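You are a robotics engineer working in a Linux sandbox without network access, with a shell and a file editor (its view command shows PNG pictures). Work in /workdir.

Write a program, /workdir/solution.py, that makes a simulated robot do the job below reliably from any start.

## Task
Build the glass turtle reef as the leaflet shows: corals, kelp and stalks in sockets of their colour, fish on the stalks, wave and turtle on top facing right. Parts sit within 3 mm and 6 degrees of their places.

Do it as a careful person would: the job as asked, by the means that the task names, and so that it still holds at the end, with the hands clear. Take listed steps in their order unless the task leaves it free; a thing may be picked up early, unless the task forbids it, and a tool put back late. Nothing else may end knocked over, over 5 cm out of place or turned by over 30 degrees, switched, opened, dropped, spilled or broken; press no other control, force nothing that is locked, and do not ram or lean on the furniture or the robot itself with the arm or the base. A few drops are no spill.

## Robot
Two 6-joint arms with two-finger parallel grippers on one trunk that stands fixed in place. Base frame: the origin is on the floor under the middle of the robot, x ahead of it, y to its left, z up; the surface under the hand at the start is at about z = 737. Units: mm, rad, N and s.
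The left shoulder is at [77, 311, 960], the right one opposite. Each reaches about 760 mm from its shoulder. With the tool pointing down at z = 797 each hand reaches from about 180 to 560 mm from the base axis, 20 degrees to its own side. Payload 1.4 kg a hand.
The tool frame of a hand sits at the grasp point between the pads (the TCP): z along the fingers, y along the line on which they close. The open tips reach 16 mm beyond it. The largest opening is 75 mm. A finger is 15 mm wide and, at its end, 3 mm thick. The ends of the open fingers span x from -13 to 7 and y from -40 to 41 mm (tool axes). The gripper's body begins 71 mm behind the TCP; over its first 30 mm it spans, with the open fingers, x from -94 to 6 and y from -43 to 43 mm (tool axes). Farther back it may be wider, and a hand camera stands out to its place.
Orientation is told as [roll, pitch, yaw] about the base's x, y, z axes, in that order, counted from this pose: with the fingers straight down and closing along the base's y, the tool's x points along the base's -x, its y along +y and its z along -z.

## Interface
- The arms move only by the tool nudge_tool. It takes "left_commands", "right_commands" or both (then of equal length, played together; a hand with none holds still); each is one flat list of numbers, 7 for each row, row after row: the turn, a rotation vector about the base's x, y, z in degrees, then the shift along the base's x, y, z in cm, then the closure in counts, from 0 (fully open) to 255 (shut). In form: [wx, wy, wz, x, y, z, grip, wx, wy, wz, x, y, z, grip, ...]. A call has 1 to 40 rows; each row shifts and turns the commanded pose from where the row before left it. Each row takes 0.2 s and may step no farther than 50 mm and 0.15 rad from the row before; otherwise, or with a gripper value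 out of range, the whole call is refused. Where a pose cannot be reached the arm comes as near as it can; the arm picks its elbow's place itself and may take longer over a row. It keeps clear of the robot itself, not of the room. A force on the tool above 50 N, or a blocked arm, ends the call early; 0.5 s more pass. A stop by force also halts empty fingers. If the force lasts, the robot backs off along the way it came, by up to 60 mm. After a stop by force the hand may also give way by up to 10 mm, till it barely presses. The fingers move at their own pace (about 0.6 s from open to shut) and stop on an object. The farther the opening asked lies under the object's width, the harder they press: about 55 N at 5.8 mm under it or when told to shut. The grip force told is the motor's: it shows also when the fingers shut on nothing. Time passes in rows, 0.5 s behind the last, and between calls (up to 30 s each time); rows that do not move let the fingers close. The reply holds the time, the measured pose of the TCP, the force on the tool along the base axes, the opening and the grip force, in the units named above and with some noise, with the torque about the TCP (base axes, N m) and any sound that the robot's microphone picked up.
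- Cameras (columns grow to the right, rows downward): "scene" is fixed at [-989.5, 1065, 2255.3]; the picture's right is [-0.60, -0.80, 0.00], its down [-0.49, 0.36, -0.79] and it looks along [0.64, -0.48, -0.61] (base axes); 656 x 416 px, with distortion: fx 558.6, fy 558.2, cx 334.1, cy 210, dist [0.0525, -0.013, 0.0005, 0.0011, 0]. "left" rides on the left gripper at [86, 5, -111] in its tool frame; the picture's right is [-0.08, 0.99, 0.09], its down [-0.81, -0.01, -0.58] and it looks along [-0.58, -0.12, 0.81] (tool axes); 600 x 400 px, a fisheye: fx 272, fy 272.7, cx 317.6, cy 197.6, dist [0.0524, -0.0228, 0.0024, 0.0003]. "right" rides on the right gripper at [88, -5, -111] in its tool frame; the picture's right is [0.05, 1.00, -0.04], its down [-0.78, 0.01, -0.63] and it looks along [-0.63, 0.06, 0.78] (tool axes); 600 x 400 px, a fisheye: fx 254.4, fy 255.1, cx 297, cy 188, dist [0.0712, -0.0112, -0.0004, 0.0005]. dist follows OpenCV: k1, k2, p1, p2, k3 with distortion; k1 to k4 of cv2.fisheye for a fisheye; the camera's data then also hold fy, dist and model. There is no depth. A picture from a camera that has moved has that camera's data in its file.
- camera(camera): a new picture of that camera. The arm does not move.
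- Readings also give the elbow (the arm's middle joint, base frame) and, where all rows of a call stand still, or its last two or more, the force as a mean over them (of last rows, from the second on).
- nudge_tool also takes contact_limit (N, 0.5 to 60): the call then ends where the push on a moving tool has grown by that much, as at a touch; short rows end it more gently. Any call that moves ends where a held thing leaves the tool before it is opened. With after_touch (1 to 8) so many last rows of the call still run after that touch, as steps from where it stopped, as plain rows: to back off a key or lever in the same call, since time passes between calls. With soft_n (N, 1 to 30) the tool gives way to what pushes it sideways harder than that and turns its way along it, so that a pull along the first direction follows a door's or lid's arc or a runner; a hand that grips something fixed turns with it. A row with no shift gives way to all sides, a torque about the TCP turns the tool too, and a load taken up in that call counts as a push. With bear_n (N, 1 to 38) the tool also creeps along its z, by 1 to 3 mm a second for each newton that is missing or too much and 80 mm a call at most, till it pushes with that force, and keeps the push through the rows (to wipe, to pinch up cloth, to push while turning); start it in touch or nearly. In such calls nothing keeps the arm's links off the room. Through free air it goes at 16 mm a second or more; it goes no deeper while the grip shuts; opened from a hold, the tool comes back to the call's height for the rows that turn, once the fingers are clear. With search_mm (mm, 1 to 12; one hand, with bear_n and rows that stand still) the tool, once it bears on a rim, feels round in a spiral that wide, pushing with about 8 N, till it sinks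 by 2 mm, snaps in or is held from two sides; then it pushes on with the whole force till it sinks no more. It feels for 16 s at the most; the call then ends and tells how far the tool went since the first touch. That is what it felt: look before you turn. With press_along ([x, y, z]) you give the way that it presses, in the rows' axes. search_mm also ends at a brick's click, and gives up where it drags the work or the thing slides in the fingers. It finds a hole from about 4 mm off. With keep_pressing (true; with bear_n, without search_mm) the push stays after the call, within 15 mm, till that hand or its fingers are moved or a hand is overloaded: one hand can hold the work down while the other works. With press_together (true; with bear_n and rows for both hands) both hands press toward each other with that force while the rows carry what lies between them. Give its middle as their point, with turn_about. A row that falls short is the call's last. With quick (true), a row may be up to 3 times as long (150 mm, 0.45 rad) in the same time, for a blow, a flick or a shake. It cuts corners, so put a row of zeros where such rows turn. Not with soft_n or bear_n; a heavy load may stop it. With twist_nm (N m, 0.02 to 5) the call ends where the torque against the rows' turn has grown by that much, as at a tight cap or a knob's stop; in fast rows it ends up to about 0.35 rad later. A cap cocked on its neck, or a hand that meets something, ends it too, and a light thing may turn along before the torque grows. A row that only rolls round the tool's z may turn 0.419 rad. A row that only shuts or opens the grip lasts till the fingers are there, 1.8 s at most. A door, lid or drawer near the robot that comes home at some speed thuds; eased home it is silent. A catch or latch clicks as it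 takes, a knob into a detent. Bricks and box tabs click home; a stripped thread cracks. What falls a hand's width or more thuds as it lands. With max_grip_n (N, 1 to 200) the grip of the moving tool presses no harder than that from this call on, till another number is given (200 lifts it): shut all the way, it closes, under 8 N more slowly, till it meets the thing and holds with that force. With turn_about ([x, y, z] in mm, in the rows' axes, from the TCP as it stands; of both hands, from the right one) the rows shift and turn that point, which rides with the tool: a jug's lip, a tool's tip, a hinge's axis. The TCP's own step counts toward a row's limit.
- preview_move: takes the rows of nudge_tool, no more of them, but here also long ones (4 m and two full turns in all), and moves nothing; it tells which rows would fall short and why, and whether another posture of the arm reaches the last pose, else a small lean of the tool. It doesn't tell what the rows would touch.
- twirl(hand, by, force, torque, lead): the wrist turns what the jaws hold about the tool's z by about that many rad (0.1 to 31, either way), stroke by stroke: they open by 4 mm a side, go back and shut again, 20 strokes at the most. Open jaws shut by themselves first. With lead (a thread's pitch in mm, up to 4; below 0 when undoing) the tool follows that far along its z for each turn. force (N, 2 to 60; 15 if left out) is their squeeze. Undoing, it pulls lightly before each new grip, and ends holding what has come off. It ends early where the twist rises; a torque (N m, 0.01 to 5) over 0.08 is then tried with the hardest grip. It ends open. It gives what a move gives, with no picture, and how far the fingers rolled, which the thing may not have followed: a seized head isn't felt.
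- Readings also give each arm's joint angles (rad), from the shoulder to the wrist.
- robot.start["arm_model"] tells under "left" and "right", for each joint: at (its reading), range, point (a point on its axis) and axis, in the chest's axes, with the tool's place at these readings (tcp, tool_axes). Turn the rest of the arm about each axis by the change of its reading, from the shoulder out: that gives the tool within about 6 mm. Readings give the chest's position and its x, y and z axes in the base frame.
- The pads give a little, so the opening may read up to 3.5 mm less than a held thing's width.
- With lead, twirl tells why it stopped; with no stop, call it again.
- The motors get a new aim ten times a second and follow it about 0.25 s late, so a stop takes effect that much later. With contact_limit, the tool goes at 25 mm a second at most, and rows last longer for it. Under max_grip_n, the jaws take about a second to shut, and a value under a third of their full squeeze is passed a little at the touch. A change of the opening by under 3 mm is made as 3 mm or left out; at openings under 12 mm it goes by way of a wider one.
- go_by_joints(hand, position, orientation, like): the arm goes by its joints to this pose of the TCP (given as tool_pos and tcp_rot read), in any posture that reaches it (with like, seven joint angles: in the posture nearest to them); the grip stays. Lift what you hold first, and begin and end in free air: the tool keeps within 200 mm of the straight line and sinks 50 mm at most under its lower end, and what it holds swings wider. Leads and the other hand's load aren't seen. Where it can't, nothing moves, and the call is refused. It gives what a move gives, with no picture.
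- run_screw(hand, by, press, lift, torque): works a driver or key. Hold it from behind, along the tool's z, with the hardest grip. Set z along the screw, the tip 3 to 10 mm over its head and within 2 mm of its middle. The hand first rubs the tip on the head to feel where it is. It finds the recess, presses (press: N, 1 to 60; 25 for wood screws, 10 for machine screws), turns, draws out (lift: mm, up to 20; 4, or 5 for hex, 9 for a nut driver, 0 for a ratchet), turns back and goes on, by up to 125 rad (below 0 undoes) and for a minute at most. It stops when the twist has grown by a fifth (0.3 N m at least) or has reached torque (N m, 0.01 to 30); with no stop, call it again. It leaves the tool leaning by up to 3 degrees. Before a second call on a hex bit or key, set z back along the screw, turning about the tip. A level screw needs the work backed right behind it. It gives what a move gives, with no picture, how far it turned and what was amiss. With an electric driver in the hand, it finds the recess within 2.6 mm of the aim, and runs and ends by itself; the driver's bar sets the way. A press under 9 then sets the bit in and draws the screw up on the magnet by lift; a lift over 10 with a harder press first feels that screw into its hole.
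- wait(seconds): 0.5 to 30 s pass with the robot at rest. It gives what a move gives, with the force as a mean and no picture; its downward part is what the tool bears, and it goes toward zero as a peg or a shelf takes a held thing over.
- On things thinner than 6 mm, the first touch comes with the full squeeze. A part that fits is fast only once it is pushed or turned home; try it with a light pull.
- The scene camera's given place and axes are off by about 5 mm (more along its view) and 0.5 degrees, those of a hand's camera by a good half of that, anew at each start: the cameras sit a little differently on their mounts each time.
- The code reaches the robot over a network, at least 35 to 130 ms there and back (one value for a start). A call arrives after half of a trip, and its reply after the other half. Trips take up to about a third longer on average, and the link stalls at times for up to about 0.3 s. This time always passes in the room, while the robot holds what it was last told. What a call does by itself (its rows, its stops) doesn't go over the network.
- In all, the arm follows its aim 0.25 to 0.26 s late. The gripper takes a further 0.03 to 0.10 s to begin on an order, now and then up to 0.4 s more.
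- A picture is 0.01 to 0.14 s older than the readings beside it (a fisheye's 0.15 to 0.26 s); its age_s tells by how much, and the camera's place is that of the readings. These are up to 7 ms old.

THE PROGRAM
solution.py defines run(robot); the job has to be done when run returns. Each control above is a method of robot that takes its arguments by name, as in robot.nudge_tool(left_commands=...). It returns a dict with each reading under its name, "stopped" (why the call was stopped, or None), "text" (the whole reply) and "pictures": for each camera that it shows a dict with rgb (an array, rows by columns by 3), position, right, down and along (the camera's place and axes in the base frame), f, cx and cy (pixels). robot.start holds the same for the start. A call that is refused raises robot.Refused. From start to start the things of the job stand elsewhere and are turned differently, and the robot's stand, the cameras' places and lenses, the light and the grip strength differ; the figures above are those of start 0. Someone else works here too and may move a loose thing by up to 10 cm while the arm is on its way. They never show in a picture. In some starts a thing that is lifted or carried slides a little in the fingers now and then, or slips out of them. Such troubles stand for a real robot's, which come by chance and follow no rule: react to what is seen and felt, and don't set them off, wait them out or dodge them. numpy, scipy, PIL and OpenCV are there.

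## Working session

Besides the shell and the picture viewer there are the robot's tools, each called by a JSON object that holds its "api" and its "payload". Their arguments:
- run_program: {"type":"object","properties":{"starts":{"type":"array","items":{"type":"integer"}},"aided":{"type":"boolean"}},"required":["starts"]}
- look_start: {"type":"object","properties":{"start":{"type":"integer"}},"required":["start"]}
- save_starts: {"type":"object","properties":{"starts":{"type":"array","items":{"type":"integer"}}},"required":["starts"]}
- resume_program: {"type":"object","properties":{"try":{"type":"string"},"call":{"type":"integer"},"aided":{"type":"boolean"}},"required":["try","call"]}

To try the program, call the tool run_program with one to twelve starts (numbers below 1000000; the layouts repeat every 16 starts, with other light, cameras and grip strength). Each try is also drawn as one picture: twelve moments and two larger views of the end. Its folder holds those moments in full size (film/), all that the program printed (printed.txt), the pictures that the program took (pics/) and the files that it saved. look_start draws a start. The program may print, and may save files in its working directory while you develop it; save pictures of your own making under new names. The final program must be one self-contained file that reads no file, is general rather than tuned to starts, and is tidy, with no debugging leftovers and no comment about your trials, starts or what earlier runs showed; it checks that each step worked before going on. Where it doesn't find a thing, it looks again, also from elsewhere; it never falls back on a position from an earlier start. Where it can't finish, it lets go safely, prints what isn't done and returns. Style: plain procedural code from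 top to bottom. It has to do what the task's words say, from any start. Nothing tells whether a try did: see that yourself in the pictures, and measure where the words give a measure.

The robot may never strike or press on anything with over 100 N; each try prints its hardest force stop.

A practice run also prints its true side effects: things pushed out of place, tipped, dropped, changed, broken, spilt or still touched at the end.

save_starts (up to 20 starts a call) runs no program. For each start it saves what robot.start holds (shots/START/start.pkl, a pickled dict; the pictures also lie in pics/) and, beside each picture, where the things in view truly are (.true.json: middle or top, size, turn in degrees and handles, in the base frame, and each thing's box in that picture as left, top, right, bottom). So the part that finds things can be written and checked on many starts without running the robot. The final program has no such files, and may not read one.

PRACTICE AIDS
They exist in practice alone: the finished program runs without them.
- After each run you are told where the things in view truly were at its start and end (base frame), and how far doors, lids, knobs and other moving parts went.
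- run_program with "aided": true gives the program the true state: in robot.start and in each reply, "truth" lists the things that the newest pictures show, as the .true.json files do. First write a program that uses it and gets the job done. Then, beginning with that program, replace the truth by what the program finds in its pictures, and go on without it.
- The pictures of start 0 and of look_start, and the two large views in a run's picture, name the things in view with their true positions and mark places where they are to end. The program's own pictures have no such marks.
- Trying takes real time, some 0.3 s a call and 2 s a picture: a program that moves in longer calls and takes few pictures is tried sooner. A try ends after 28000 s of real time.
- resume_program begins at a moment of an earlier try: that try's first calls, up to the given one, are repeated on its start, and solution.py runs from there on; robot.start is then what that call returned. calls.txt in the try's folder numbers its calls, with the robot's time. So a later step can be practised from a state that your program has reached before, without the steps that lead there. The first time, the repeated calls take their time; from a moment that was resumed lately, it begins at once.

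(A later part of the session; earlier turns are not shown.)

{"api": "run_program", "payload": {"starts": [160,161,162,163,164,165,166,167,168,169,170,171], "aided": true}}

```text
start 160: the program ran to its end; ended at 1015 s after 674 calls; force stops 0; side effects: none; picture: runs/026_start160/film.png
truly, at the start (base frame, mm): brain coral middle [543.0, 255.0, 775.0], turned 19.0 degrees; anemone middle [455.0, 339.0, 777.0], turned 86.0 degrees; tube sponge middle [618.0, -72.0, 779.0], turned -102.0 degrees; fish stalk middle [575.0, -186.0, 785.0], turned -113.0 degrees; staghorn coral middle [510.0, -201.0, 780.0], turned 2.0 degrees; kelp frond middle [400.0, 275.0, 791.0], turned -88.0 degrees; tube sponge middle [477.0, 240.0, 779.0], turned -75.0 degrees; fish stalk middle [536.0, -64.0, 782.0], turned 141.0 degrees; staghorn coral middle [640.0, -171.0, 780.0], turned 16.0 degrees; kelp frond middle [412.0, 225.0, 791.0], turned -92.0 degrees; tube sponge middle [389.0, 324.0, 779.0], turned 180.0 degrees; fish stalk middle [478.0, -77.0, 782.0], turned -108.0 degrees; staghorn coral middle [564.0, -137.0, 780.0], turned -42.0 degrees; anemone middle [466.0, 290.0, 777.0], turned 79.0 degrees; brain coral middle [520.0, 354.0, 775.0], turned -88.0 degrees; little fish middle [322.0, 296.0, 771.0], turned -77.0 degrees
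truly, at the end (base frame, mm): brain coral middle [543.0, 255.0, 775.0], turned 33.0 degrees; anemone middle [455.0, 340.0, 777.0], turned 86.0 degrees; tube sponge middle [618.0, -72.0, 779.0], turned -102.0 degrees; fish stalk middle [532.0, -17.0, 788.0], turned -111.0 degrees; staghorn coral middle [510.0, -201.0, 780.0], turned 2.0 degrees; tube sponge middle [477.0, 240.0, 779.0], turned -75.0 degrees; fish stalk middle [490.0, 171.0, 788.0], turned 131.0 degrees; staghorn coral middle [640.0, -170.0, 780.0], turned 16.0 degrees; kelp frond middle [412.0, 225.0, 791.0], turned -92.0 degrees; fish stalk middle [582.0, 90.0, 788.0], turned -91.0 degrees; staghorn coral middle [564.0, -136.0, 780.0], turned -42.0 degrees; anemone middle [466.0, 290.0, 777.0], turned 79.0 degrees; brain coral middle [520.0, 355.0, 775.0], turned -88.0 degrees; little fish middle [491.0, 177.0, 823.0], turned -105.0 degrees; little fish middle [528.0, -18.0, 823.0], turned 12.0 degrees; little fish middle [583.0, 84.0, 823.0], turned 101.0 degrees

start 161: the program ran to its end; ended at 994 s after 660 calls; force stops 0; side effects: none; picture: runs/026_start161/film.png
truly, at the start (base frame, mm): brain coral middle [506.0, -209.0, 781.0], turned 161.0 degrees; anemone middle [501.0, 212.0, 783.0], turned 122.0 degrees; tube sponge middle [505.0, -112.0, 785.0], turned -31.0 degrees; fish stalk middle [444.0, -231.0, 788.0], turned 149.0 degrees; staghorn coral middle [437.0, 210.0, 786.0], turned -123.0 degrees; kelp frond middle [371.0, 308.0, 796.0], turned 36.0 degrees; tube sponge middle [372.0, 259.0, 785.0], turned 69.0 degrees; fish stalk middle [438.0, -87.0, 788.0], turned 49.0 degrees; staghorn coral middle [500.0, 309.0, 786.0], turned -28.0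 degrees; kelp frond middle [372.0, 210.0, 796.0], turned 154.0 degrees; tube sponge middle [441.0, -162.0, 785.0], turned 26.0 degrees; fish stalk middle [376.0, -113.0, 791.0], turned 30.0 degrees; staghorn coral middle [436.0, 309.0, 786.0], turned 160.0 degrees; anemone middle [436.0, 260.0, 783.0], turned 40.0 degrees; brain coral middle [377.0, -211.0, 781.0], turned 28.0 degrees; little fish middle [302.0, 295.0, 778.0], turned -89.0 degrees
truly, at the end (base frame, mm): brain coral middle [506.0, -209.0, 781.0], turned 161.0 degrees; anemone middle [501.0, 212.0, 783.0], turned 122.0 degrees; tube sponge middle [505.0, -112.0, 785.0], turned -31.0 degrees; fish stalk middle [434.0, 141.0, 794.0], turned -100.0 degrees; staghorn coral middle [437.0, 210.0, 786.0], turned -123.0 degrees; kelp frond middle [371.0, 308.0, 796.0], turned 36.0 degrees; tube sponge middle [372.0, 259.0, 785.0], turned 69.0 degrees; fish stalk middle [435.0, -42.0, 794.0], turned 125.0 degrees; staghorn coral middle [500.0, 309.0, 786.0], turned -28.0 degrees; kelp frond middle [372.0, 210.0, 796.0], turned 154.0 degrees; tube sponge middle [441.0, -162.0, 785.0], turned 26.0 degrees; fish stalk middle [504.0, 50.0, 794.0], turned 72.0 degrees; staghorn coral middle [436.0, 309.0, 786.0], turned 160.0 degrees; anemone middle [436.0, 260.0, 783.0], turned 40.0 degrees; brain coral middle [377.0, -211.0, 781.0], turned 28.0 degrees; little fish middle [504.0, 48.0, 828.0], turned 91.0 degrees

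start 162: the program ran to its end; ended at 939 s after 685 calls; force stops 0; side effects: none; picture: runs/026_start162/film.png
truly, at the start (base frame, mm): brain coral middle [428.0, 260.0, 772.0], turned 163.0 degrees; anemone middle [366.0, 207.0, 775.0], turned 127.0 degrees; tube sponge middle [518.0, -162.0, 776.0], turned 33.0 degrees; fish stalk middle [458.0, -265.0, 783.0], turned -36.0 degrees; staghorn coral middle [499.0, 165.0, 777.0], turned 74.0 degrees; kelp frond middle [363.0, 256.0, 788.0], turned 123.0 degrees; tube sponge middle [523.0, -261.0, 776.0], turned -147.0 degrees; fish stalk middle [453.0, -166.0, 783.0], turned 146.0 degrees; staghorn coral middle [494.0, 264.0, 777.0], turned 168.0 degrees; kelp frond middle [434.0, 161.0, 788.0], turned 128.0 degrees; tube sponge middle [369.0, 157.0, 776.0], turned -121.0 degrees; fish stalk middle [366.0, -175.0, 780.0], turned -95.0 degrees; staghorn coral middle [455.0, -216.0, 777.0], turned 144.0 degrees; anemone middle [431.0, 211.0, 775.0], turned -92.0 degrees; brain coral middle [393.0, -268.0, 772.0], turned 16.0 degrees; little fish middle [294.0, 240.0, 769.0], turned -87.0 degrees
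truly, at the end (base frame, mm): brain coral middle [428.0, 260.0, 772.0], turned 163.0 degrees; anemone middle [366.0, 207.0, 775.0], turned 127.0 degrees; tube sponge middle [518.0, -162.0, 776.0], turned 33.0 degrees; fish stalk middle [510.0, 0.0, 785.0], turned -44.0 degrees; staghorn coral middle [499.0, 165.0, 777.0], turned 74.0 degrees; kelp frond middle [363.0, 256.0, 788.0], turned 123.0 degrees; tube sponge middle [523.0, -261.0, 776.0], turned -147.0 degrees; fish stalk middle [444.0, -95.0, 785.0], turned 150.0 degrees; kelp frond middle [434.0, 161.0, 788.0], turned 128.0 degrees; tube sponge middle [369.0, 157.0, 776.0], turned -121.0 degrees; fish stalk middle [436.0, 90.0, 785.0], turned -98.0 degrees; staghorn coral middle [455.0, -216.0, 777.0], turned 144.0 degrees; anemone middle [431.0, 211.0, 775.0], turned -92.0 degrees; brain coral middle [393.0, -268.0, 772.0], turned 16.0 degrees; little fish middle [443.0, 91.0, 819.0], turned -177.0 degrees; little fish middle [438.0, -95.0, 819.0], turned 3.0 degrees

start 163: the program ran to its end; ended at 1074 s after 730 calls; force stops 0; side effects: none; picture: runs/026_start163/film.png
truly, at the start (base frame, mm): brain coral middle [394.0, -201.0, 783.0], turned 62.0 degrees; anemone middle [378.0, 282.0, 785.0], turned 31.0 degrees; tube sponge middle [380.0, 231.0, 787.0], turned -138.0 degrees; fish stalk middle [461.0, -199.0, 793.0], turned -167.0 degrees; staghorn coral middle [376.0, 332.0, 788.0], turned 24.0 degrees; kelp frond middle [512.0, 236.0, 798.0], turned -22.0 degrees; tube sponge middle [443.0, 334.0, 787.0], turned -27.0 degrees; fish stalk middle [441.0, -79.0, 790.0], turned 140.0 degrees; staghorn coral middle [446.0, 233.0, 788.0], turned 92.0 degrees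; kelp frond middle [509.0, 336.0, 798.0], turned -169.0 degrees; tube sponge middle [459.0, -149.0, 787.0], turned 21.0 degrees; fish stalk middle [391.0, -101.0, 793.0], turned 98.0 degrees; staghorn coral middle [524.0, -97.0, 788.0], turned -171.0 degrees; anemone middle [444.0, 284.0, 785.0], turned 102.0 degrees; brain coral middle [527.0, -197.0, 783.0], turned 169.0 degrees; little fish middle [305.0, 317.0, 779.0], turned -88.0 degrees
truly, at the end (base frame, mm): brain coral middle [394.0, -201.0, 783.0], turned 62.0 degrees; tube sponge middle [380.0, 231.0, 787.0], turned -138.0 degrees; fish stalk middle [450.0, -27.0, 796.0], turned 125.0 degrees; staghorn coral middle [376.0, 332.0, 788.0], turned 24.0 degrees; kelp frond middle [512.0, 236.0, 798.0], turned -22.0 degrees; tube sponge middle [443.0, 334.0, 787.0], turned -27.0 degrees; fish stalk middle [446.0, 161.0, 796.0], turned 148.0 degrees; staghorn coral middle [446.0, 233.0, 788.0], turned 92.0 degrees; kelp frond middle [509.0, 336.0, 798.0], turned -169.0 degrees; tube sponge middle [459.0, -149.0, 787.0], turned 21.0 degrees; fish stalk middle [519.0, 70.0, 796.0], turned 140.0 degrees; staghorn coral middle [524.0, -97.0, 788.0], turned -171.0 degrees; anemone middle [444.0, 284.0, 785.0], turned 102.0 degrees; brain coral middle [527.0, -197.0, 783.0], turned 169.0 degrees; little fish middle [519.0, 67.0, 830.0], turned 93.0 degrees; little fish middle [453.0, 162.0, 830.0], turned -176.0 degrees

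start 164: the program ran to its end; ended at 1390 s after 837 calls; force stops 0; side effects: the hand isn't clear of reef fish; picture: runs/026_start164/film.png
truly, at the start (base frame, mm): brain coral middle [524.0, 370.0, 769.0], turned -140.0 degrees; anemone middle [507.0, 468.0, 772.0], turned -20.0 degrees; tube sponge middle [581.0, 49.0, 773.0], turned -25.0 degrees; fish stalk middle [533.0, -60.0, 780.0], turned -120.0 degrees; staghorn coral middle [452.0, 408.0, 774.0], turned -110.0 degrees; kelp frond middle [387.0, 397.0, 785.0], turned 93.0 degrees; tube sponge middle [460.0, 359.0, 773.0], turned -24.0 degrees; fish stalk middle [516.0, 38.0, 780.0], turned 149.0 degrees; staghorn coral middle [525.0, -11.0, 774.0], turned 150.0 degrees; kelp frond middle [443.0, 457.0, 785.0], turned -103.0 degrees; tube sponge middle [469.0, -71.0, 773.0], turned -7.0 degrees; fish stalk middle [452.0, 48.0, 777.0], turned -100.0 degrees; staghorn coral middle [396.0, 348.0, 774.0], turned -110.0 degrees; anemone middle [379.0, 445.0, 772.0], turned -119.0 degrees; brain coral middle [597.0, -48.0, 769.0], turned -94.0 degrees; little fish middle [312.0, 421.0, 766.0], turned -80.0 degrees
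truly, at the end (base frame, mm): brain coral middle [525.0, 370.0, 769.0], turned -137.0 degrees; anemone middle [508.0, 468.0, 772.0], turned -20.0 degrees; tube sponge middle [581.0, 49.0, 773.0], turned -25.0 degrees; fish stalk middle [471.0, 289.0, 782.0], turned -90.0 degrees; staghorn coral middle [452.0, 408.0, 774.0], turned -110.0 degrees; kelp frond middle [387.0, 397.0, 785.0], turned 93.0 degrees; tube sponge middle [460.0, 359.0, 773.0], turned -24.0 degrees; fish stalk middle [500.0, 107.0, 782.0], turned 156.0 degrees; staghorn coral middle [525.0, -11.0, 774.0], turned 150.0 degrees; kelp frond middle [443.0, 457.0, 785.0], turned -103.0 degrees; tube sponge middle [469.0, -71.0, 773.0], turned -7.0 degrees; fish stalk middle [554.0, 210.0, 782.0], turned 126.0 degrees; staghorn coral middle [396.0, 348.0, 774.0], turned -110.0 degrees; anemone middle [379.0, 445.0, 772.0], turned -119.0 degrees; brain coral middle [598.0, -48.0, 769.0], turned -94.0 degrees; little fish middle [554.0, 207.0, 816.0], turned 99.0 degrees

start 165: the program ran to its end; ended at 1126 s after 722 calls; force stops 0; side effects: the hand isn't clear of reef fish; picture: runs/026_start165/film.png
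truly, at the start (base frame, mm): brain coral middle [509.0, 112.0, 776.0], turned 125.0 degrees; anemone middle [550.0, 0.0, 778.0], turned 89.0 degrees; tube sponge middle [423.0, 30.0, 780.0], turned -114.0 degrees; fish stalk middle [391.0, -401.0, 786.0], turned -39.0 degrees; staghorn coral middle [477.0, -319.0, 781.0], turned -30.0 degrees; kelp frond middle [455.0, -415.0, 791.0], turned 94.0 degrees; tube sponge middle [327.0, -386.0, 780.0], turned 135.0 degrees; fish stalk middle [413.0, -304.0, 786.0], turned 59.0 degrees; staghorn coral middle [486.0, 15.0, 781.0], turned 67.0 degrees; kelp frond middle [497.0, 63.0, 791.0], turned 123.0 degrees; tube sponge middle [402.0, -353.0, 780.0], turned -119.0 degrees; fish stalk middle [349.0, -289.0, 786.0], turned 131.0 degrees; staghorn coral middle [445.0, 126.0, 781.0], turned -173.0 degrees; anemone middle [572.0, 97.0, 778.0], turned -41.0 degrees; brain coral middle [434.0, 78.0, 776.0], turned 129.0 degrees; little fish middle [374.0, 130.0, 773.0], turned -103.0 degrees
truly, at the end (base frame, mm): brain coral middle [509.0, 112.0, 776.0], turned 125.0 degrees; anemone middle [550.0, 0.0, 778.0], turned 89.0 degrees; tube sponge middle [423.0, 30.0, 780.0], turned -114.0 degrees; fish stalk middle [514.0, -161.0, 789.0], turned 51.0 degrees; staghorn coral middle [477.0, -319.0, 781.0], turned -30.0 degrees; kelp frond middle [455.0, -415.0, 791.0], turned 94.0 degrees; tube sponge middle [327.0, -386.0, 780.0], turned 135.0 degrees; fish stalk middle [425.0, -234.0, 789.0], turned 66.0 degrees; staghorn coral middle [486.0, 15.0, 781.0], turned 67.0 degrees; kelp frond middle [497.0, 63.0, 791.0], turned 123.0 degrees; tube sponge middle [402.0, -353.0, 780.0], turned -119.0 degrees; fish stalk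 middle [469.0, -54.0, 789.0], turned -92.0 degrees; staghorn coral middle [445.0, 126.0, 781.0], turned -173.0 degrees; anemone middle [572.0, 97.0, 778.0], turned -41.0 degrees; brain coral middle [434.0, 78.0, 776.0], turned 129.0 degrees; little fish middle [421.0, -234.0, 823.0], turned -10.0 degrees

start 166: the program ran to its end; ended at 962 s after 645 calls; force stops 0; side effects: none; picture: runs/026_start166/film.png
truly, at the start (base frame, mm): brain coral middle [523.0, 110.0, 769.0], turned 65.0 degrees; anemone middle [459.0, 122.0, 771.0], turned -122.0 degrees; tube sponge middle [377.0, 37.0, 773.0], turned -145.0 degrees; fish stalk middle [364.0, -390.0, 779.0], turned 23.0 degrees; staghorn coral middle [300.0, -379.0, 774.0], turned -80.0 degrees; kelp frond middle [395.0, 134.0, 784.0], turned 79.0 degrees; tube sponge middle [441.0, 25.0, 773.0], turned 169.0 degrees; fish stalk middle [394.0, -277.0, 776.0], turned 101.0 degrees; staghorn coral middle [445.0, -306.0, 774.0], turned 148.0 degrees; kelp frond middle [386.0, 86.0, 784.0], turned 63.0 degrees; tube sponge middle [372.0, -343.0, 773.0], turned 146.0 degrees; fish stalk middle [318.0, -282.0, 779.0], turned -46.0 degrees; staghorn coral middle [505.0, 14.0, 774.0], turned -119.0 degrees; anemone middle [427.0, -402.0, 771.0], turned 0.0 degrees; brain coral middle [450.0, 74.0, 769.0], turned -94.0 degrees; little fish middle [324.0, 135.0, 765.0], turned -101.0 degrees
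truly, at the end (base frame, mm): brain coral middle [523.0, 110.0, 769.0], turned 65.0 degrees; anemone middle [459.0, 122.0, 771.0], turned -122.0 degrees; tube sponge middle [377.0, 37.0, 773.0], turned -145.0 degrees; fish stalk middle [476.0, -147.0, 782.0], turned 98.0 degrees; staghorn coral middle [300.0, -379.0, 774.0], turned -80.0 degrees; kelp frond middle [395.0, 134.0, 784.0], turned 79.0 degrees; tube sponge middle [441.0, 25.0, 773.0], turned 169.0 degrees; fish stalk middle [425.0, -43.0, 782.0], turned 90.0 degrees; staghorn coral middle [445.0, -306.0, 774.0], turned 148.0 degrees; kelp frond middle [386.0, 86.0, 784.0], turned 63.0 degrees; tube sponge middle [373.0, -343.0, 773.0], turned 146.0 degrees; fish stalk middle [389.0, -224.0, 782.0], turned -44.0 degrees; staghorn coral middle [505.0, 14.0, 774.0], turned -119.0 degrees; anemone middle [427.0, -402.0, 771.0], turned 0.0 degrees; brain coral middle [450.0, 74.0, 769.0], turned -94.0 degrees; little fish middle [383.0, -222.0, 815.0], turned -10.0 degrees

start 167: the program ran to its end; ended at 998 s after 692 calls; force stops 0; side effects: none; picture: runs/026_start167/film.png
truly, at the start (base frame, mm): brain coral middle [439.0, -411.0, 774.0], turned 47.0 degrees; anemone middle [308.0, -387.0, 776.0], turned -118.0 degrees; tube sponge middle [518.0, 16.0, 778.0], turned -25.0 degrees; fish stalk middle [373.0, -399.0, 785.0], turned 175.0 degrees; staghorn coral middle [387.0, 40.0, 779.0], turned -65.0 degrees; kelp frond middle [471.0, 127.0, 790.0], turned 51.0 degrees; tube sponge middle [452.0, 27.0, 778.0], turned -33.0 degrees; fish stalk middle [392.0, -300.0, 785.0], turned -159.0 degrees; staghorn coral middle [405.0, 139.0, 779.0], turned -108.0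 degrees; kelp frond middle [382.0, -350.0, 790.0], turned 82.0 degrees; tube sponge middle [396.0, 90.0, 778.0], turned -140.0 degrees; fish stalk middle [308.0, -271.0, 782.0], turned -78.0 degrees; staghorn coral middle [461.0, 78.0, 779.0], turned 105.0 degrees; anemone middle [536.0, 115.0, 776.0], turned 70.0 degrees; brain coral middle [457.0, -313.0, 774.0], turned -133.0 degrees; little fish middle [332.0, 140.0, 771.0], turned -100.0 degrees
truly, at the end (base frame, mm): brain coral middle [439.0, -411.0, 774.0], turned 47.0 degrees; anemone middle [308.0, -387.0, 776.0], turned -118.0 degrees; tube sponge middle [518.0, 16.0, 778.0], turned -25.0 degrees; fish stalk middle [489.0, -150.0, 787.0], turned -104.0 degrees; staghorn coral middle [387.0, 40.0, 779.0], turned -65.0 degrees; kelp frond middle [471.0, 127.0, 790.0], turned 51.0 degrees; tube sponge middle [452.0, 27.0, 778.0], turned -33.0 degrees; fish stalk middle [400.0, -228.0, 787.0], turned -157.0 degrees; staghorn coral middle [405.0, 139.0, 779.0], turned -108.0 degrees; kelp frond middle [382.0, -350.0, 790.0], turned 82.0 degrees; tube sponge middle [396.0, 90.0, 778.0], turned -140.0 degrees; fish stalk middle [437.0, -43.0, 787.0], turned 136.0 degrees; staghorn coral middle [461.0, 78.0, 779.0], turned 105.0 degrees; anemone middle [536.0, 115.0, 776.0], turned 70.0 degrees; brain coral middle [457.0, -313.0, 774.0], turned -133.0 degrees; little fish middle [393.0, -227.0, 822.0], turned -11.0 degrees

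start 168: the program ran to its end; ended at 1042 s after 688 calls; force stops 0; side effects: none; picture: runs/026_start168/film.png
truly, at the start (base frame, mm): brain coral middle [435.0, -325.0, 783.0], turned -108.0 degrees; anemone middle [626.0, 86.0, 785.0], turned 17.0 degrees; tube sponge middle [581.0, -244.0, 787.0], turned 162.0 degrees; fish stalk middle [501.0, -334.0, 793.0], turned 173.0 degrees; staghorn coral middle [567.0, -343.0, 788.0], turned -89.0 degrees; kelp frond middle [560.0, 95.0, 798.0], turned 44.0 degrees; tube sponge middle [508.0, 205.0, 787.0], turned -109.0 degrees; fish stalk middle [524.0, -211.0, 790.0], turned 165.0 degrees; staghorn coral middle [494.0, 105.0, 788.0], turned 6.0 degrees; kelp frond middle [501.0, 155.0, 798.0], turned 52.0 degrees; tube sponge middle [574.0, 196.0, 787.0], turned -169.0 degrees; fish stalk middle [438.0, -201.0, 790.0], turned 77.0 degrees; staghorn coral middle [508.0, -285.0, 788.0], turned 85.0 degrees; anemone middle [640.0, 186.0, 785.0], turned -145.0 degrees; brain coral middle [567.0, 146.0, 783.0], turned -176.0 degrees; little fish middle [436.0, 202.0, 779.0], turned -98.0 degrees
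truly, at the end (base frame, mm): brain coral middle [435.0, -325.0, 783.0], turned -108.0 degrees; anemone middle [627.0, 86.0, 785.0], turned 17.0 degrees; tube sponge middle [581.0, -244.0, 787.0], turned 162.0 degrees; fish stalk middle [604.0, -80.0, 796.0], turned 179.0 degrees; staghorn coral middle [567.0, -343.0, 788.0], turned -89.0 degrees; kelp frond middle [560.0, 95.0, 798.0], turned 44.0 degrees; tube sponge middle [508.0, 205.0, 787.0], turned -109.0 degrees; fish stalk middle [547.0, 24.0, 796.0], turned -154.0 degrees; staghorn coral middle [495.0, 105.0, 788.0], turned 6.0 degrees; kelp frond middle [501.0, 155.0, 798.0], turned 52.0 degrees; tube sponge middle [574.0, 196.0, 787.0], turned -169.0 degrees; fish stalk middle [520.0, -162.0, 796.0], turned 116.0 degrees; staghorn coral middle [508.0, -285.0, 788.0], turned 85.0 degrees; anemone middle [640.0, 186.0, 785.0], turned -145.0 degrees; brain coral middle [567.0, 146.0, 783.0], turned -176.0 degrees; little fish middle [603.0, -87.0, 830.0], turned 77.0 degrees

start 169: the program ran to its end; ended at 1103 s after 655 calls; force stops 0; side effects: none; picture: runs/026_start169/film.png
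truly, at the start (base frame, mm): brain coral middle [484.0, -139.0, 785.0], turned -105.0 degrees; anemone middle [347.0, 333.0, 787.0], turned 107.0 degrees; tube sponge middle [346.0, 382.0, 789.0], turned 5.0 degrees; fish stalk middle [418.0, -140.0, 795.0], turned -40.0 degrees; staghorn coral middle [412.0, 383.0, 790.0], turned 50.0 degrees; kelp frond middle [353.0, -141.0, 800.0], turned 25.0 degrees; tube sponge middle [478.0, 285.0, 789.0], turned 163.0 degrees; fish stalk middle [417.0, -41.0, 795.0], turned 124.0 degrees; staghorn coral middle [348.0, 284.0, 790.0], turned -108.0 degrees; kelp frond middle [418.0, -91.0, 800.0], turned 165.0 degrees; tube sponge middle [413.0, 284.0, 789.0], turned -159.0 degrees; fish stalk middle [352.0, -42.0, 795.0], turned -131.0 degrees; staghorn coral middle [482.0, -41.0, 790.0], turned 112.0 degrees; anemone middle [412.0, 334.0, 787.0], turned -106.0 degrees; brain coral middle [477.0, 384.0, 785.0], turned 122.0 degrees; little fish middle [277.0, 369.0, 782.0], turned -89.0 degrees
truly, at the end (base frame, mm): brain coral middle [484.0, -139.0, 785.0], turned -105.0 degrees; anemone middle [347.0, 333.0, 787.0], turned 107.0 degrees; tube sponge middle [346.0, 382.0, 789.0], turned 5.0 degrees; fish stalk middle [412.0, 29.0, 798.0], turned 58.0 degrees; staghorn coral middle [412.0, 383.0, 790.0], turned 50.0 degrees; kelp frond middle [353.0, -141.0, 800.0], turned 25.0 degrees; tube sponge middle [478.0, 285.0, 789.0], turned 163.0 degrees; fish stalk middle [410.0, 214.0, 798.0], turned -32.0 degrees; staghorn coral middle [348.0, 284.0, 790.0], turned -108.0 degrees; kelp frond middle [418.0, -91.0, 800.0], turned 165.0 degrees; tube sponge middle [413.0, 284.0, 789.0], turned -159.0 degrees; fish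 stalk middle [481.0, 121.0, 798.0], turned 117.0 degrees; staghorn coral middle [482.0, -41.0, 790.0], turned 112.0 degrees; anemone middle [412.0, 334.0, 787.0], turned -106.0 degrees; brain coral middle [477.0, 384.0, 785.0], turned 122.0 degrees; little fish middle [413.0, 214.0, 832.0], turned -178.0 degrees

start 170: the program ran to its end; ended at 1099 s after 748 calls; force stops 0; side effects: none; picture: runs/026_start170/film.png
truly, at the start (base frame, mm): brain coral middle [477.0, -278.0, 773.0], turned 28.0 degrees; anemone middle [617.0, -277.0, 776.0], turned -176.0 degrees; tube sponge middle [616.0, -172.0, 778.0], turned 169.0 degrees; fish stalk middle [547.0, -278.0, 784.0], turned -41.0 degrees; staghorn coral middle [474.0, 177.0, 779.0], turned -50.0 degrees; kelp frond middle [613.0, 284.0, 790.0], turned -18.0 degrees; tube sponge middle [613.0, 178.0, 778.0], turned -156.0 degrees; fish stalk middle [553.0, -148.0, 781.0], turned 17.0 degrees; staghorn coral middle [473.0, 230.0, 779.0], turned -135.0 degrees; kelp frond middle [543.0, 177.0, 790.0], turned -132.0 degrees; tube sponge middle [546.0, -225.0, 778.0], turned -56.0 degrees; fish stalk middle [476.0, -173.0, 784.0], turned -124.0 degrees; staghorn coral middle [473.0, 283.0, 779.0], turned -152.0 degrees; anemone middle [543.0, 283.0, 776.0], turned -57.0 degrees; brain coral middle [543.0, 230.0, 773.0], turned -87.0 degrees; little fish middle [398.0, 269.0, 770.0], turned -90.0 degrees
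truly, at the end (base frame, mm): brain coral middle [477.0, -278.0, 773.0], turned 28.0 degrees; anemone middle [617.0, -277.0, 776.0], turned -176.0 degrees; tube sponge middle [616.0, -172.0, 778.0], turned 169.0 degrees; fish stalk middle [616.0, 4.0, 787.0], turned -19.0 degrees; staghorn coral middle [474.0, 177.0, 779.0], turned -50.0 degrees; kelp frond middle [613.0, 284.0, 790.0], turned -18.0 degrees; tube sponge middle [613.0, 178.0, 778.0], turned -156.0 degrees; fish stalk middle [540.0, -96.0, 787.0], turned 13.0 degrees; staghorn coral middle [473.0, 230.0, 779.0], turned -135.0 degrees; kelp frond middle [544.0, 177.0, 790.0], turned -132.0 degrees; tube sponge middle [547.0, -225.0, 778.0], turned -56.0 degrees; fish stalk middle [542.0, 102.0, 787.0], turned -123.0 degrees; staghorn coral middle [473.0, 283.0, 779.0], turned -152.0 degrees; anemone middle [543.0, 283.0, 776.0], turned -57.0 degrees; brain coral middle [543.0, 230.0, 773.0], turned -87.0 degrees; little fish middle [533.0, -96.0, 823.0], turned 5.0 degrees

start 171: the program ran to its end; ended at 1262 s after 844 calls; force stops 0; side effects: none; picture: runs/026_start171/film.png
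truly, at the start (base frame, mm): brain coral middle [354.0, 212.0, 787.0], turned 118.0 degrees; anemone middle [488.0, 166.0, 789.0], turned 23.0 degrees; tube sponge middle [419.0, 264.0, 791.0], turned -170.0 degrees; fish stalk middle [435.0, -264.0, 797.0], turned 179.0 degrees; staghorn coral middle [498.0, -163.0, 792.0], turned -177.0 degrees; kelp frond middle [353.0, 262.0, 802.0], turned 9.0 degrees; tube sponge middle [422.0, 164.0, 791.0], turned 160.0 degrees; fish stalk middle [446.0, -142.0, 794.0], turned 115.0 degrees; staghorn coral middle [420.0, 214.0, 792.0], turned -67.0 degrees; kelp frond middle [433.0, -215.0, 802.0], turned 37.0 degrees; tube sponge middle [356.0, 162.0, 791.0], turned 58.0 degrees; fish stalk middle [366.0, -167.0, 797.0], turned -67.0 degrees; staghorn coral middle [484.0, 266.0, 792.0], turned -107.0 degrees; anemone middle [501.0, -262.0, 789.0], turned -48.0 degrees; brain coral middle [369.0, -266.0, 787.0], turned 97.0 degrees; little fish middle [283.0, 247.0, 783.0], turned -88.0 degrees
truly, at the end (base frame, mm): brain coral middle [436.0, -264.0, 787.0], turned 119.0 degrees; anemone middle [488.0, 166.0, 789.0], turned 23.0 degrees; tube sponge middle [419.0, 263.0, 791.0], turned -170.0 degrees; fish stalk middle [426.0, -94.0, 800.0], turned 171.0 degrees; staghorn coral middle [498.0, -163.0, 792.0], turned -177.0 degrees; kelp frond middle [353.0, 261.0, 802.0], turned 9.0 degrees; tube sponge middle [422.0, 163.0, 791.0], turned 160.0 degrees; fish stalk middle [421.0, 92.0, 800.0], turned -11.0 degrees; staghorn coral middle [420.0, 214.0, 792.0], turned -67.0 degrees; kelp frond middle [434.0, -215.0, 802.0], turned 37.0 degrees; tube sponge middle [356.0, 162.0, 791.0], turned 58.0 degrees; fish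 stalk middle [494.0, 0.0, 800.0], turned 69.0 degrees; staghorn coral middle [485.0, 265.0, 792.0], turned -107.0 degrees; anemone middle [501.0, -263.0, 789.0], turned -48.0 degrees; brain coral middle [369.0, -267.0, 787.0], turned 97.0 degrees; little fish middle [494.0, -6.0, 833.0], turned 89.0 degrees
```

```bash
cd /workdir; cat > dev/t_exp.py <<'E'
import json,sys,numpy as np
R=[]
for d in sys.argv[1:]:
    for l in open(d+'/notes.txt'):
        if '] EXP ' in l: v=json.loads(l.split('EXP ',1)[1]); v['run']=d[-3:]; v['call']=l.split()[0]; R.append(v)
print(len(R))
for v in R:
    e=v['end']; v['d']=np.hypot(e[3],e[4]); v['a']=np.linalg.norm(e[:3]); v['tt']=v['t2'].get('talk%d'%v['step'],[np.nan])[0]
def show(name,S):
    if S: print('%-14s n=%3d ok %.2f  d<2.2 %.2f  a<4.3 %.2f  mean d %.2f a %.2f pitch %.1f  stalk tilt %.2f'%(name,len(S),np.mean([v['d']<2.2 and v['a']<4.3 for v in S]),np.mean([v['d']<2.2 for v in S]),np.mean([v['a']<4.3 for v in S]),np.mean([v['d'] for v in S]),np.mean([v['a'] for v in S]),np.mean([v['end'][1] for v in S]),np.nanmean([v['tt'] for v in S])))
if __name__=='__main__':
    for k in sorted({v['kind'] for v in R}): show(k,[v for v in R if v['kind']==k])
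    N=[v for v in R if v['kind']=='new']
    for key in ('rise','rock','fwd','pitch','soft','step','run'):
        for x in sorted({v[key] for v in N}): show('%s=%s'%(key,x),[v for v in N if v[key]==x])
    show('wide',[v for v in N if v['width']>25]); show('narrow',[v for v in N if v['width']<25])
E
python3 dev/t_exp.py runs/026_*
```

```text
175
new            n=142 ok 0.27  d<2.2 0.56  a<4.3 0.33  mean d 2.10 a 6.93 pitch -6.0  stalk tilt 2.60
old            n= 17 ok 0.59  d<2.2 0.94  a<4.3 0.59  mean d 1.03 a 4.47 pitch -2.8  stalk tilt 0.65
press          n= 16 ok 0.06  d<2.2 0.06  a<4.3 0.19  mean d 3.31 a 8.70 pitch -8.3  stalk tilt 4.31
rise=0.8       n= 45 ok 0.40  d<2.2 0.67  a<4.3 0.49  mean d 1.79 a 5.64 pitch -4.6  stalk tilt 2.07
rise=2.0       n= 52 ok 0.25  d<2.2 0.50  a<4.3 0.29  mean d 2.26 a 7.33 pitch -6.5  stalk tilt 2.85
rise=3.5       n= 45 ok 0.18  d<2.2 0.51  a<4.3 0.22  mean d 2.23 a 7.75 pitch -6.8  stalk tilt 2.84
rock=0.1       n= 67 ok 0.33  d<2.2 0.57  a<4.3 0.39  mean d 2.06 a 6.64 pitch -5.8  stalk tilt 2.49
rock=0.15      n= 75 ok 0.23  d<2.2 0.55  a<4.3 0.28  mean d 2.14 a 7.18 pitch -6.1  stalk tilt 2.69
fwd=0.0        n= 51 ok 0.27  d<2.2 0.69  a<4.3 0.27  mean d 1.93 a 6.95 pitch -6.0  stalk tilt 2.31
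fwd=1.0        n= 41 ok 0.22  d<2.2 0.46  a<4.3 0.32  mean d 2.28 a 7.37 pitch -6.4  stalk tilt 2.93
fwd=2.0        n= 50 ok 0.32  d<2.2 0.50  a<4.3 0.40  mean d 2.14 a 6.54 pitch -5.7  stalk tilt 2.62
pitch=-0.03    n= 51 ok 0.27  d<2.2 0.67  a<4.3 0.29  mean d 1.79 a 7.11 pitch -6.3  stalk tilt 2.33
pitch=0.01     n= 43 ok 0.26  d<2.2 0.49  a<4.3 0.33  mean d 2.20 a 7.07 pitch -6.2  stalk tilt 2.67
pitch=0.05     n= 48 ok 0.29  d<2.2 0.50  a<4.3 0.38  mean d 2.34 a 6.62 pitch -5.5  stalk tilt 2.81
soft=0         n= 61 ok 0.30  d<2.2 0.57  a<4.3 0.34  mean d 2.12 a 6.83 pitch -5.9  stalk tilt 2.56
soft=1         n= 81 ok 0.26  d<2.2 0.54  a<4.3 0.32  mean d 2.09 a 7.00 pitch -6.1  stalk tilt 2.63
step=15        n= 47 ok 0.30  d<2.2 0.64  a<4.3 0.32  mean d 1.93 a 6.85 pitch -5.7  stalk tilt 2.28
step=16        n= 46 ok 0.35  d<2.2 0.57  a<4.3 0.41  mean d 1.97 a 6.38 pitch -5.5  stalk tilt 2.43
step=17        n= 49 ok 0.18  d<2.2 0.47  a<4.3 0.27  mean d 2.40 a 7.53 pitch -6.8  stalk tilt 3.06
run=160        n= 10 ok 0.20  d<2.2 0.40  a<4.3 0.30  mean d 2.79 a 6.98 pitch -5.9  stalk tilt 3.10
run=161        n= 13 ok 0.54  d<2.2 0.62  a<4.3 0.62  mean d 1.77 a 5.32 pitch -4.6  stalk tilt 2.08
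run=162        n= 14 ok 0.29  d<2.2 0.79  a<4.3 0.29  mean d 1.68 a 6.14 pitch -5.4  stalk tilt 1.86
run=163        n= 13 ok 0.38  d<2.2 0.85  a<4.3 0.38  mean d 1.26 a 6.14 pitch -5.5  stalk tilt 1.62
run=164        n= 10 ok 0.50  d<2.2 0.60  a<4.3 0.60  mean d 1.88 a 4.50 pitch -3.1  stalk tilt 2.00
run=165        n= 13 ok 0.31  d<2.2 0.31  a<4.3 0.31  mean d 2.80 a 8.16 pitch -7.6  stalk tilt 3.85
run=166        n= 12 ok 0.08  d<2.2 0.17  a<4.3 0.17  mean d 2.96 a 9.06 pitch -8.3  stalk tilt 4.00
run=167        n= 12 ok 0.08  d<2.2 0.58  a<4.3 0.08  mean d 2.41 a 8.22 pitch -7.6  stalk tilt 3.17
run=168        n= 11 ok 0.27  d<2.2 0.55  a<4.3 0.36  mean d 2.11 a 7.17 pitch -6.3  stalk tilt 2.64
run=169        n= 11 ok 0.36  d<2.2 0.73  a<4.3 0.55  mean d 1.68 a 4.99 pitch -4.4  stalk tilt 1.91
run=170        n= 12 ok 0.00  d<2.2 0.50  a<4.3 0.08  mean d 2.14 a 9.23 pitch -8.1  stalk tilt 2.83
run=171        n= 11 ok 0.27  d<2.2 0.55  a<4.3 0.27  mean d 1.89 a 6.95 pitch -4.6  stalk tilt 2.18
wide           n= 14 ok 0.14  d<2.2 0.71  a<4.3 0.29  mean d 1.79 a 6.65 pitch -5.6  stalk tilt 2.21
narrow         n=128 ok 0.29  d<2.2 0.54  a<4.3 0.34  mean d 2.14 a 6.96 pitch -6.0  stalk tilt 2.64
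```

```bash
cd /workdir && cat > tmp/a.py <<'E'
import sys; sys.argv=['']+sorted(__import__('glob').glob('runs/026_*'))
src=open('dev/t_exp.py').read().split("if __name__")[0]; exec(src)
for v in sorted(R,key=lambda v:(v['kind'],v['tt'],v['a'])):
    f='fish%d'%v['step']; s='talk%d'%v['step']
    if v['kind']=='old' or f in v['t2']:
        h=v.get('held')
        print(v['kind'],v['run'],v['step'],'rock',v['rock'],'| held',h and 'x%.1f z%.1f p%.1f F%.0f'%(h[3],h[5],h[1],v['F']),'T',v.get('t1',{}).get(s,[0])[0],v.get('t1',{}).get(f,['-'])[0],'| end x%.1f z%.1f p%.1f y%.1f'%(v['end'][3],v['end'][5],v['end'][1],v['end'][2]),'T',v['tt'],v['t2'].get(f,['-'])[0])
E
python3 tmp/a.py
```

```text
175
new 164 15 rock 0.15 | held x2.0 z1.5 p-1.7 F1 T 3 1 | end x0.0 z-0.2 p-0.6 y0.8 T 0 0
new 164 15 rock 0.15 | held x-0.1 z3.3 p-2.0 F-0 T 2 0 | end x-0.4 z0.1 p-0.9 y0.6 T 0 0
new 163 15 rock 0.1 | held x1.0 z0.6 p0.2 F1 T 1 3 | end x-0.0 z-0.1 p-0.9 y2.1 T 0 0
new 163 15 rock 0.1 | held x1.9 z1.3 p2.9 F1 T 2 5 | end x-0.6 z0.0 p-1.1 y1.1 T 0 1
new 161 15 rock 0.1 | held x0.6 z1.7 p-2.1 F-0 T 1 1 | end x-0.6 z-0.0 p-1.6 y2.0 T 0 0
new 169 16 rock 0.15 | held x1.4 z1.2 p2.7 F-0 T 2 6 | end x-0.0 z-0.6 p-1.7 y1.8 T 0 0
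new 165 16 rock 0.15 | held x0.0 z0.5 p0.4 F-0 T 0 0 | end x-0.3 z-0.0 p-0.3 y-2.3 T 0 0
new 170 17 rock 0.15 | held x1.4 z2.0 p-1.9 F0 T 1 2 | end x-1.1 z0.1 p-1.2 y-6.4 T 0 0
new 171 15 rock 0.15 | held x-0.3 z0.1 p0.8 F1 T 0 1 | end x0.0 z-0.2 p-0.2 y-6.6 T 0 0
new 164 15 rock 0.1 | held x0.5 z0.3 p0.4 F0 T 1 3 | end x-0.7 z0.1 p-0.3 y2.0 T 1 1
new 165 17 rock 0.1 | held x0.3 z0.4 p-2.0 F2 T 1 1 | end x-0.7 z-0.1 p-2.5 y1.4 T 1 1
new 168 15 rock 0.1 | held x2.2 z4.7 p0.0 F-0 T 2 4 | end x-1.7 z-0.3 p-1.8 y4.2 T 1 1
new 169 16 rock 0.15 | held x0.0 z0.7 p-2.2 F0 T 2 5 | end x-0.8 z-0.1 p-6.0 y1.1 T 1 5
new 168 15 rock 0.15 | held x0.1 z2.2 p0.4 F-1 T 1 6 | end x-1.1 z0.0 p-6.1 y-1.2 T 1 6
new 167 17 rock 0.15 | held x0.6 z2.4 p0.3 F0 T 1 2 | end x-0.3 z-0.1 p-7.3 y0.8 T 1 6
new 162 16 rock 0.1 | held x-0.3 z3.7 p-2.0 F0 T 0 2 | end x-1.1 z0.4 p-7.5 y-0.4 T 1 9
new 167 17 rock 0.15 | held x0.4 z1.7 p-0.1 F0 T 0 2 | end x-0.8 z-0.3 p-8.0 y-1.3 T 1 8
new 170 17 rock 0.15 | held x0.8 z2.6 p-2.0 F0 T 1 1 | end x-0.2 z0.8 p-8.0 y-3.5 T 1 7
new 171 15 rock 0.1 | held x1.0 z3.8 p3.0 F0 T 0 4 | end x-0.2 z0.2 p-7.1 y-5.1 T 1 7
new 162 16 rock 0.15 | held x2.0 z0.7 p2.7 F1 T 3 6 | end x-1.7 z-0.0 p-2.2 y-1.8 T 2 2
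new 169 16 rock 0.1 | held x1.0 z2.9 p-1.6 F-0 T 1 1 | end x-1.7 z-0.2 p-1.4 y2.5 T 2 2
new 161 15 rock 0.15 | held x2.3 z3.4 p-2.1 F0 T 3 1 | end x-1.5 z0.4 p-3.4 y2.2 T 2 2
new 161 15 rock 0.15 | held x1.8 z1.4 p2.8 F1 T 3 6 | end x-1.3 z0.2 p-2.7 y0.7 T 2 2
new 169 16 rock 0.1 | held x1.1 z4.2 p2.6 F-1 T 2 4 | end x-1.0 z-0.3 p-5.5 y1.0 T 2 6
new 163 15 rock 0.15 | held x-0.5 z2.2 p0.0 F0 T 0 3 | end x-1.1 z0.3 p-7.4 y-1.3 T 2 8
new 169 16 rock 0.15 | held x-0.0 z0.6 p-1.8 F0 T 0 4 | end x-1.1 z0.2 p-8.4 y-1.4 T 2 9
new 165 17 rock 0.15 | held x1.3 z1.6 p2.6 F-1 T 2 3 | end x-2.2 z-0.4 p-1.1 y-0.0 T 3 3
new 166 17 rock 0.1 | held x0.8 z0.5 p0.6 F1 T 0 5 | end x-2.2 z-0.6 p-1.5 y1.8 T 3 3
new 168 15 rock 0.15 | held x0.1 z0.5 p-1.9 F1 T 1 5 | end x-2.1 z0.3 p-9.1 y0.1 T 3 9
new 163 15 rock 0.15 | held x1.8 z3.3 p0.2 F-1 T 2 3 | end x-2.5 z0.5 p-9.2 y-2.8 T 3 10
new 167 17 rock 0.15 | held x0.5 z0.8 p-2.7 F0 T 2 5 | end x-1.7 z0.2 p-9.8 y-0.3 T 3 10
new 160 16 rock 0.15 | held x1.4 z0.5 p0.2 F2 T 3 2 | end x-4.5 z0.8 p-3.5 y-0.1 T 4 11
new 171 15 rock 0.15 | held x1.0 z1.8 p0.1 F-1 T 1 2 | end x-3.7 z0.5 p-7.8 y-2.7 T 4 10
new 171 15 rock 0.15 | held x-0.0 z6.5 p2.9 F1 T 1 6 | end x-3.7 z0.4 p1.4 y-10.3 T 4 10
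new 161 15 rock 0.1 | held x1.5 z3.5 p-2.0 F-0 T 1 0 | end x-2.8 z0.6 p-10.8 y1.0 T 4 10
new 162 16 rock 0.1 | held x0.3 z3.6 p-2.0 F-0 T 0 5 | end x-4.2 z0.3 p-5.7 y0.3 T 5 11
new 167 17 rock 0.15 | held x-0.6 z2.1 p2.5 F-0 T 0 5 | end x-4.2 z0.0 p-7.3 y-0.8 T 5 12
new 166 17 rock 0.15 | held x1.6 z2.3 p2.4 F-0 T 2 4 | end x-3.5 z0.1 p-9.9 y-1.0 T 5 12
new 165 17 rock 0.15 | held x-0.4 z2.4 p0.3 F-0 T 0 4 | end x-4.3 z0.2 p-10.0 y-0.5 T 5 12
new 170 17 rock 0.15 | held x0.5 z1.9 p0.8 F-1 T 0 1 | end x-3.6 z0.4 p-10.5 y-0.6 T 5 12
new 166 17 rock 0.15 | held x0.5 z3.7 p0.2 F0 T 0 3 | end x-3.0 z0.1 p-10.7 y-2.2 T 5 11
new 165 17 rock 0.15 | held x-0.4 z0.5 p0.1 F0 T 0 2 | end x-3.1 z0.6 p-10.5 y4.0 T 5 12
new 166 15 rock 0.15 | held x-0.4 z3.8 p0.5 F-1 T 0 1 | end x-3.6 z0.0 p-10.9 y-2.7 T 5 11
new 171 15 rock 0.1 | held x0.9 z4.2 p-2.0 F-1 T 1 2 | end x-2.7 z0.0 p-11.1 y1.1 T 5 11
new 166 17 rock 0.15 | held x2.6 z3.4 p0.1 F-1 T 3 2 | end x-3.4 z0.6 p-11.4 y-0.3 T 5 12
new 170 17 rock 0.15 | held x1.4 z2.2 p2.8 F0 T 2 4 | end x-3.5 z0.2 p-11.2 y4.6 T 5 11
new 162 16 rock 0.1 | held x0.8 z3.1 p-1.5 F0 T 2 3 | end x-3.2 z0.2 p-10.9 y4.7 T 5 11
new 165 17 rock 0.15 | held x1.5 z1.9 p-2.0 F-0 T 1 3 | end x-3.0 z0.3 p-11.9 y2.1 T 5 12
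new 170 16 rock 0.15 | held x1.0 z1.0 p-1.3 F5 T 1 0 | end x-3.2 z0.5 p-12.5 y-1.4 T 5 0
old 167 16 rock 0.1 | held None T 0 - | end x-0.7 z-0.2 p-0.4 y0.6 T 0 0
old 171 16 rock 0.15 | held None T 0 - | end x-0.3 z-0.4 p-1.1 y0.9 T 0 -
old 171 17 rock 0.1 | held None T 0 - | end x-0.6 z-0.2 p-0.1 y0.5 T 0 -
old 171 16 rock 0.1 | held None T 0 - | end x-0.8 z-0.2 p-0.4 y1.6 T 0 -
old 164 16 rock 0.1 | held None T 0 - | end x0.3 z-0.0 p-1.5 y-0.3 T 0 -
old 163 17 rock 0.15 | held None T 0 - | end x-0.1 z-0.2 p-0.8 y-1.0 T 0 -
old 164 15 rock 0.1 | held None T 0 - | end x-0.7 z0.3 p-1.1 y0.6 T 0 0
old 169 17 rock 0.15 | held None T 0 - | end x-0.2 z-0.3 p-1.5 y-1.1 T 0 -
old 168 16 rock 0.15 | held None T 0 - | end x-0.5 z-0.1 p0.8 y-4.4 T 0 -
old 170 15 rock 0.15 | held None T 0 - | end x-0.5 z-0.2 p-0.9 y-4.0 T 0 -
old 169 15 rock 0.1 | held None T 0 - | end x-0.3 z0.2 p-2.8 y4.7 T 0 -
old 167 17 rock 0.15 | held None T 0 - | end x-0.9 z-0.4 p0.1 y-0.7 T 1 1
old 164 17 rock 0.15 | held None T 0 - | end x-1.2 z0.4 p-1.6 y-0.3 T 1 -
old 166 17 rock 0.1 | held None T 0 - | end x-1.0 z0.1 p-7.5 y-1.1 T 1 8
old 170 15 rock 0.1 | held None T 0 - | end x-1.2 z0.2 p-9.1 y-3.7 T 2 -
old 164 17 rock 0.15 | held None T 0 - | end x-1.7 z1.3 p-10.0 y-0.8 T 2 -
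old 168 15 rock 0.1 | held None T 0 - | end x-2.9 z0.0 p-9.6 y-3.7 T 4 9
press 161 17 rock 0.15 | held x0.1 z0.5 p3.0 F1 T 1 4 | end x-0.9 z-0.1 p-0.4 y1.5 T 1 1
press 170 17 rock 0.15 | held x0.5 z0.3 p0.6 F1 T 1 2 | end x-2.9 z-0.1 p-3.3 y-1.2 T 3 3
press 163 15 rock 0.15 | held x-0.9 z2.6 p1.3 F-0 T 1 5 | end x-2.7 z-0.1 p-3.3 y0.1 T 3 3
press 166 16 rock 0.1 | held x0.9 z0.5 p3.1 F0 T 1 0 | end x-3.2 z0.6 p-8.0 y-1.2 T 4 0
press 161 15 rock 0.15 | held x0.8 z0.7 p2.8 F0 T 1 5 | end x-3.1 z0.3 p-8.0 y-2.0 T 4 11
press 162 16 rock 0.15 | held x-3.0 z0.3 p1.0 F2 T 4 1 | end x-4.1 z0.3 p-5.0 y1.7 T 5 12
press 164 15 rock 0.1 | held x-2.0 z0.9 p-0.8 F0 T 2 1 | end x-3.5 z0.8 p-10.9 y0.1 T 5 11
```

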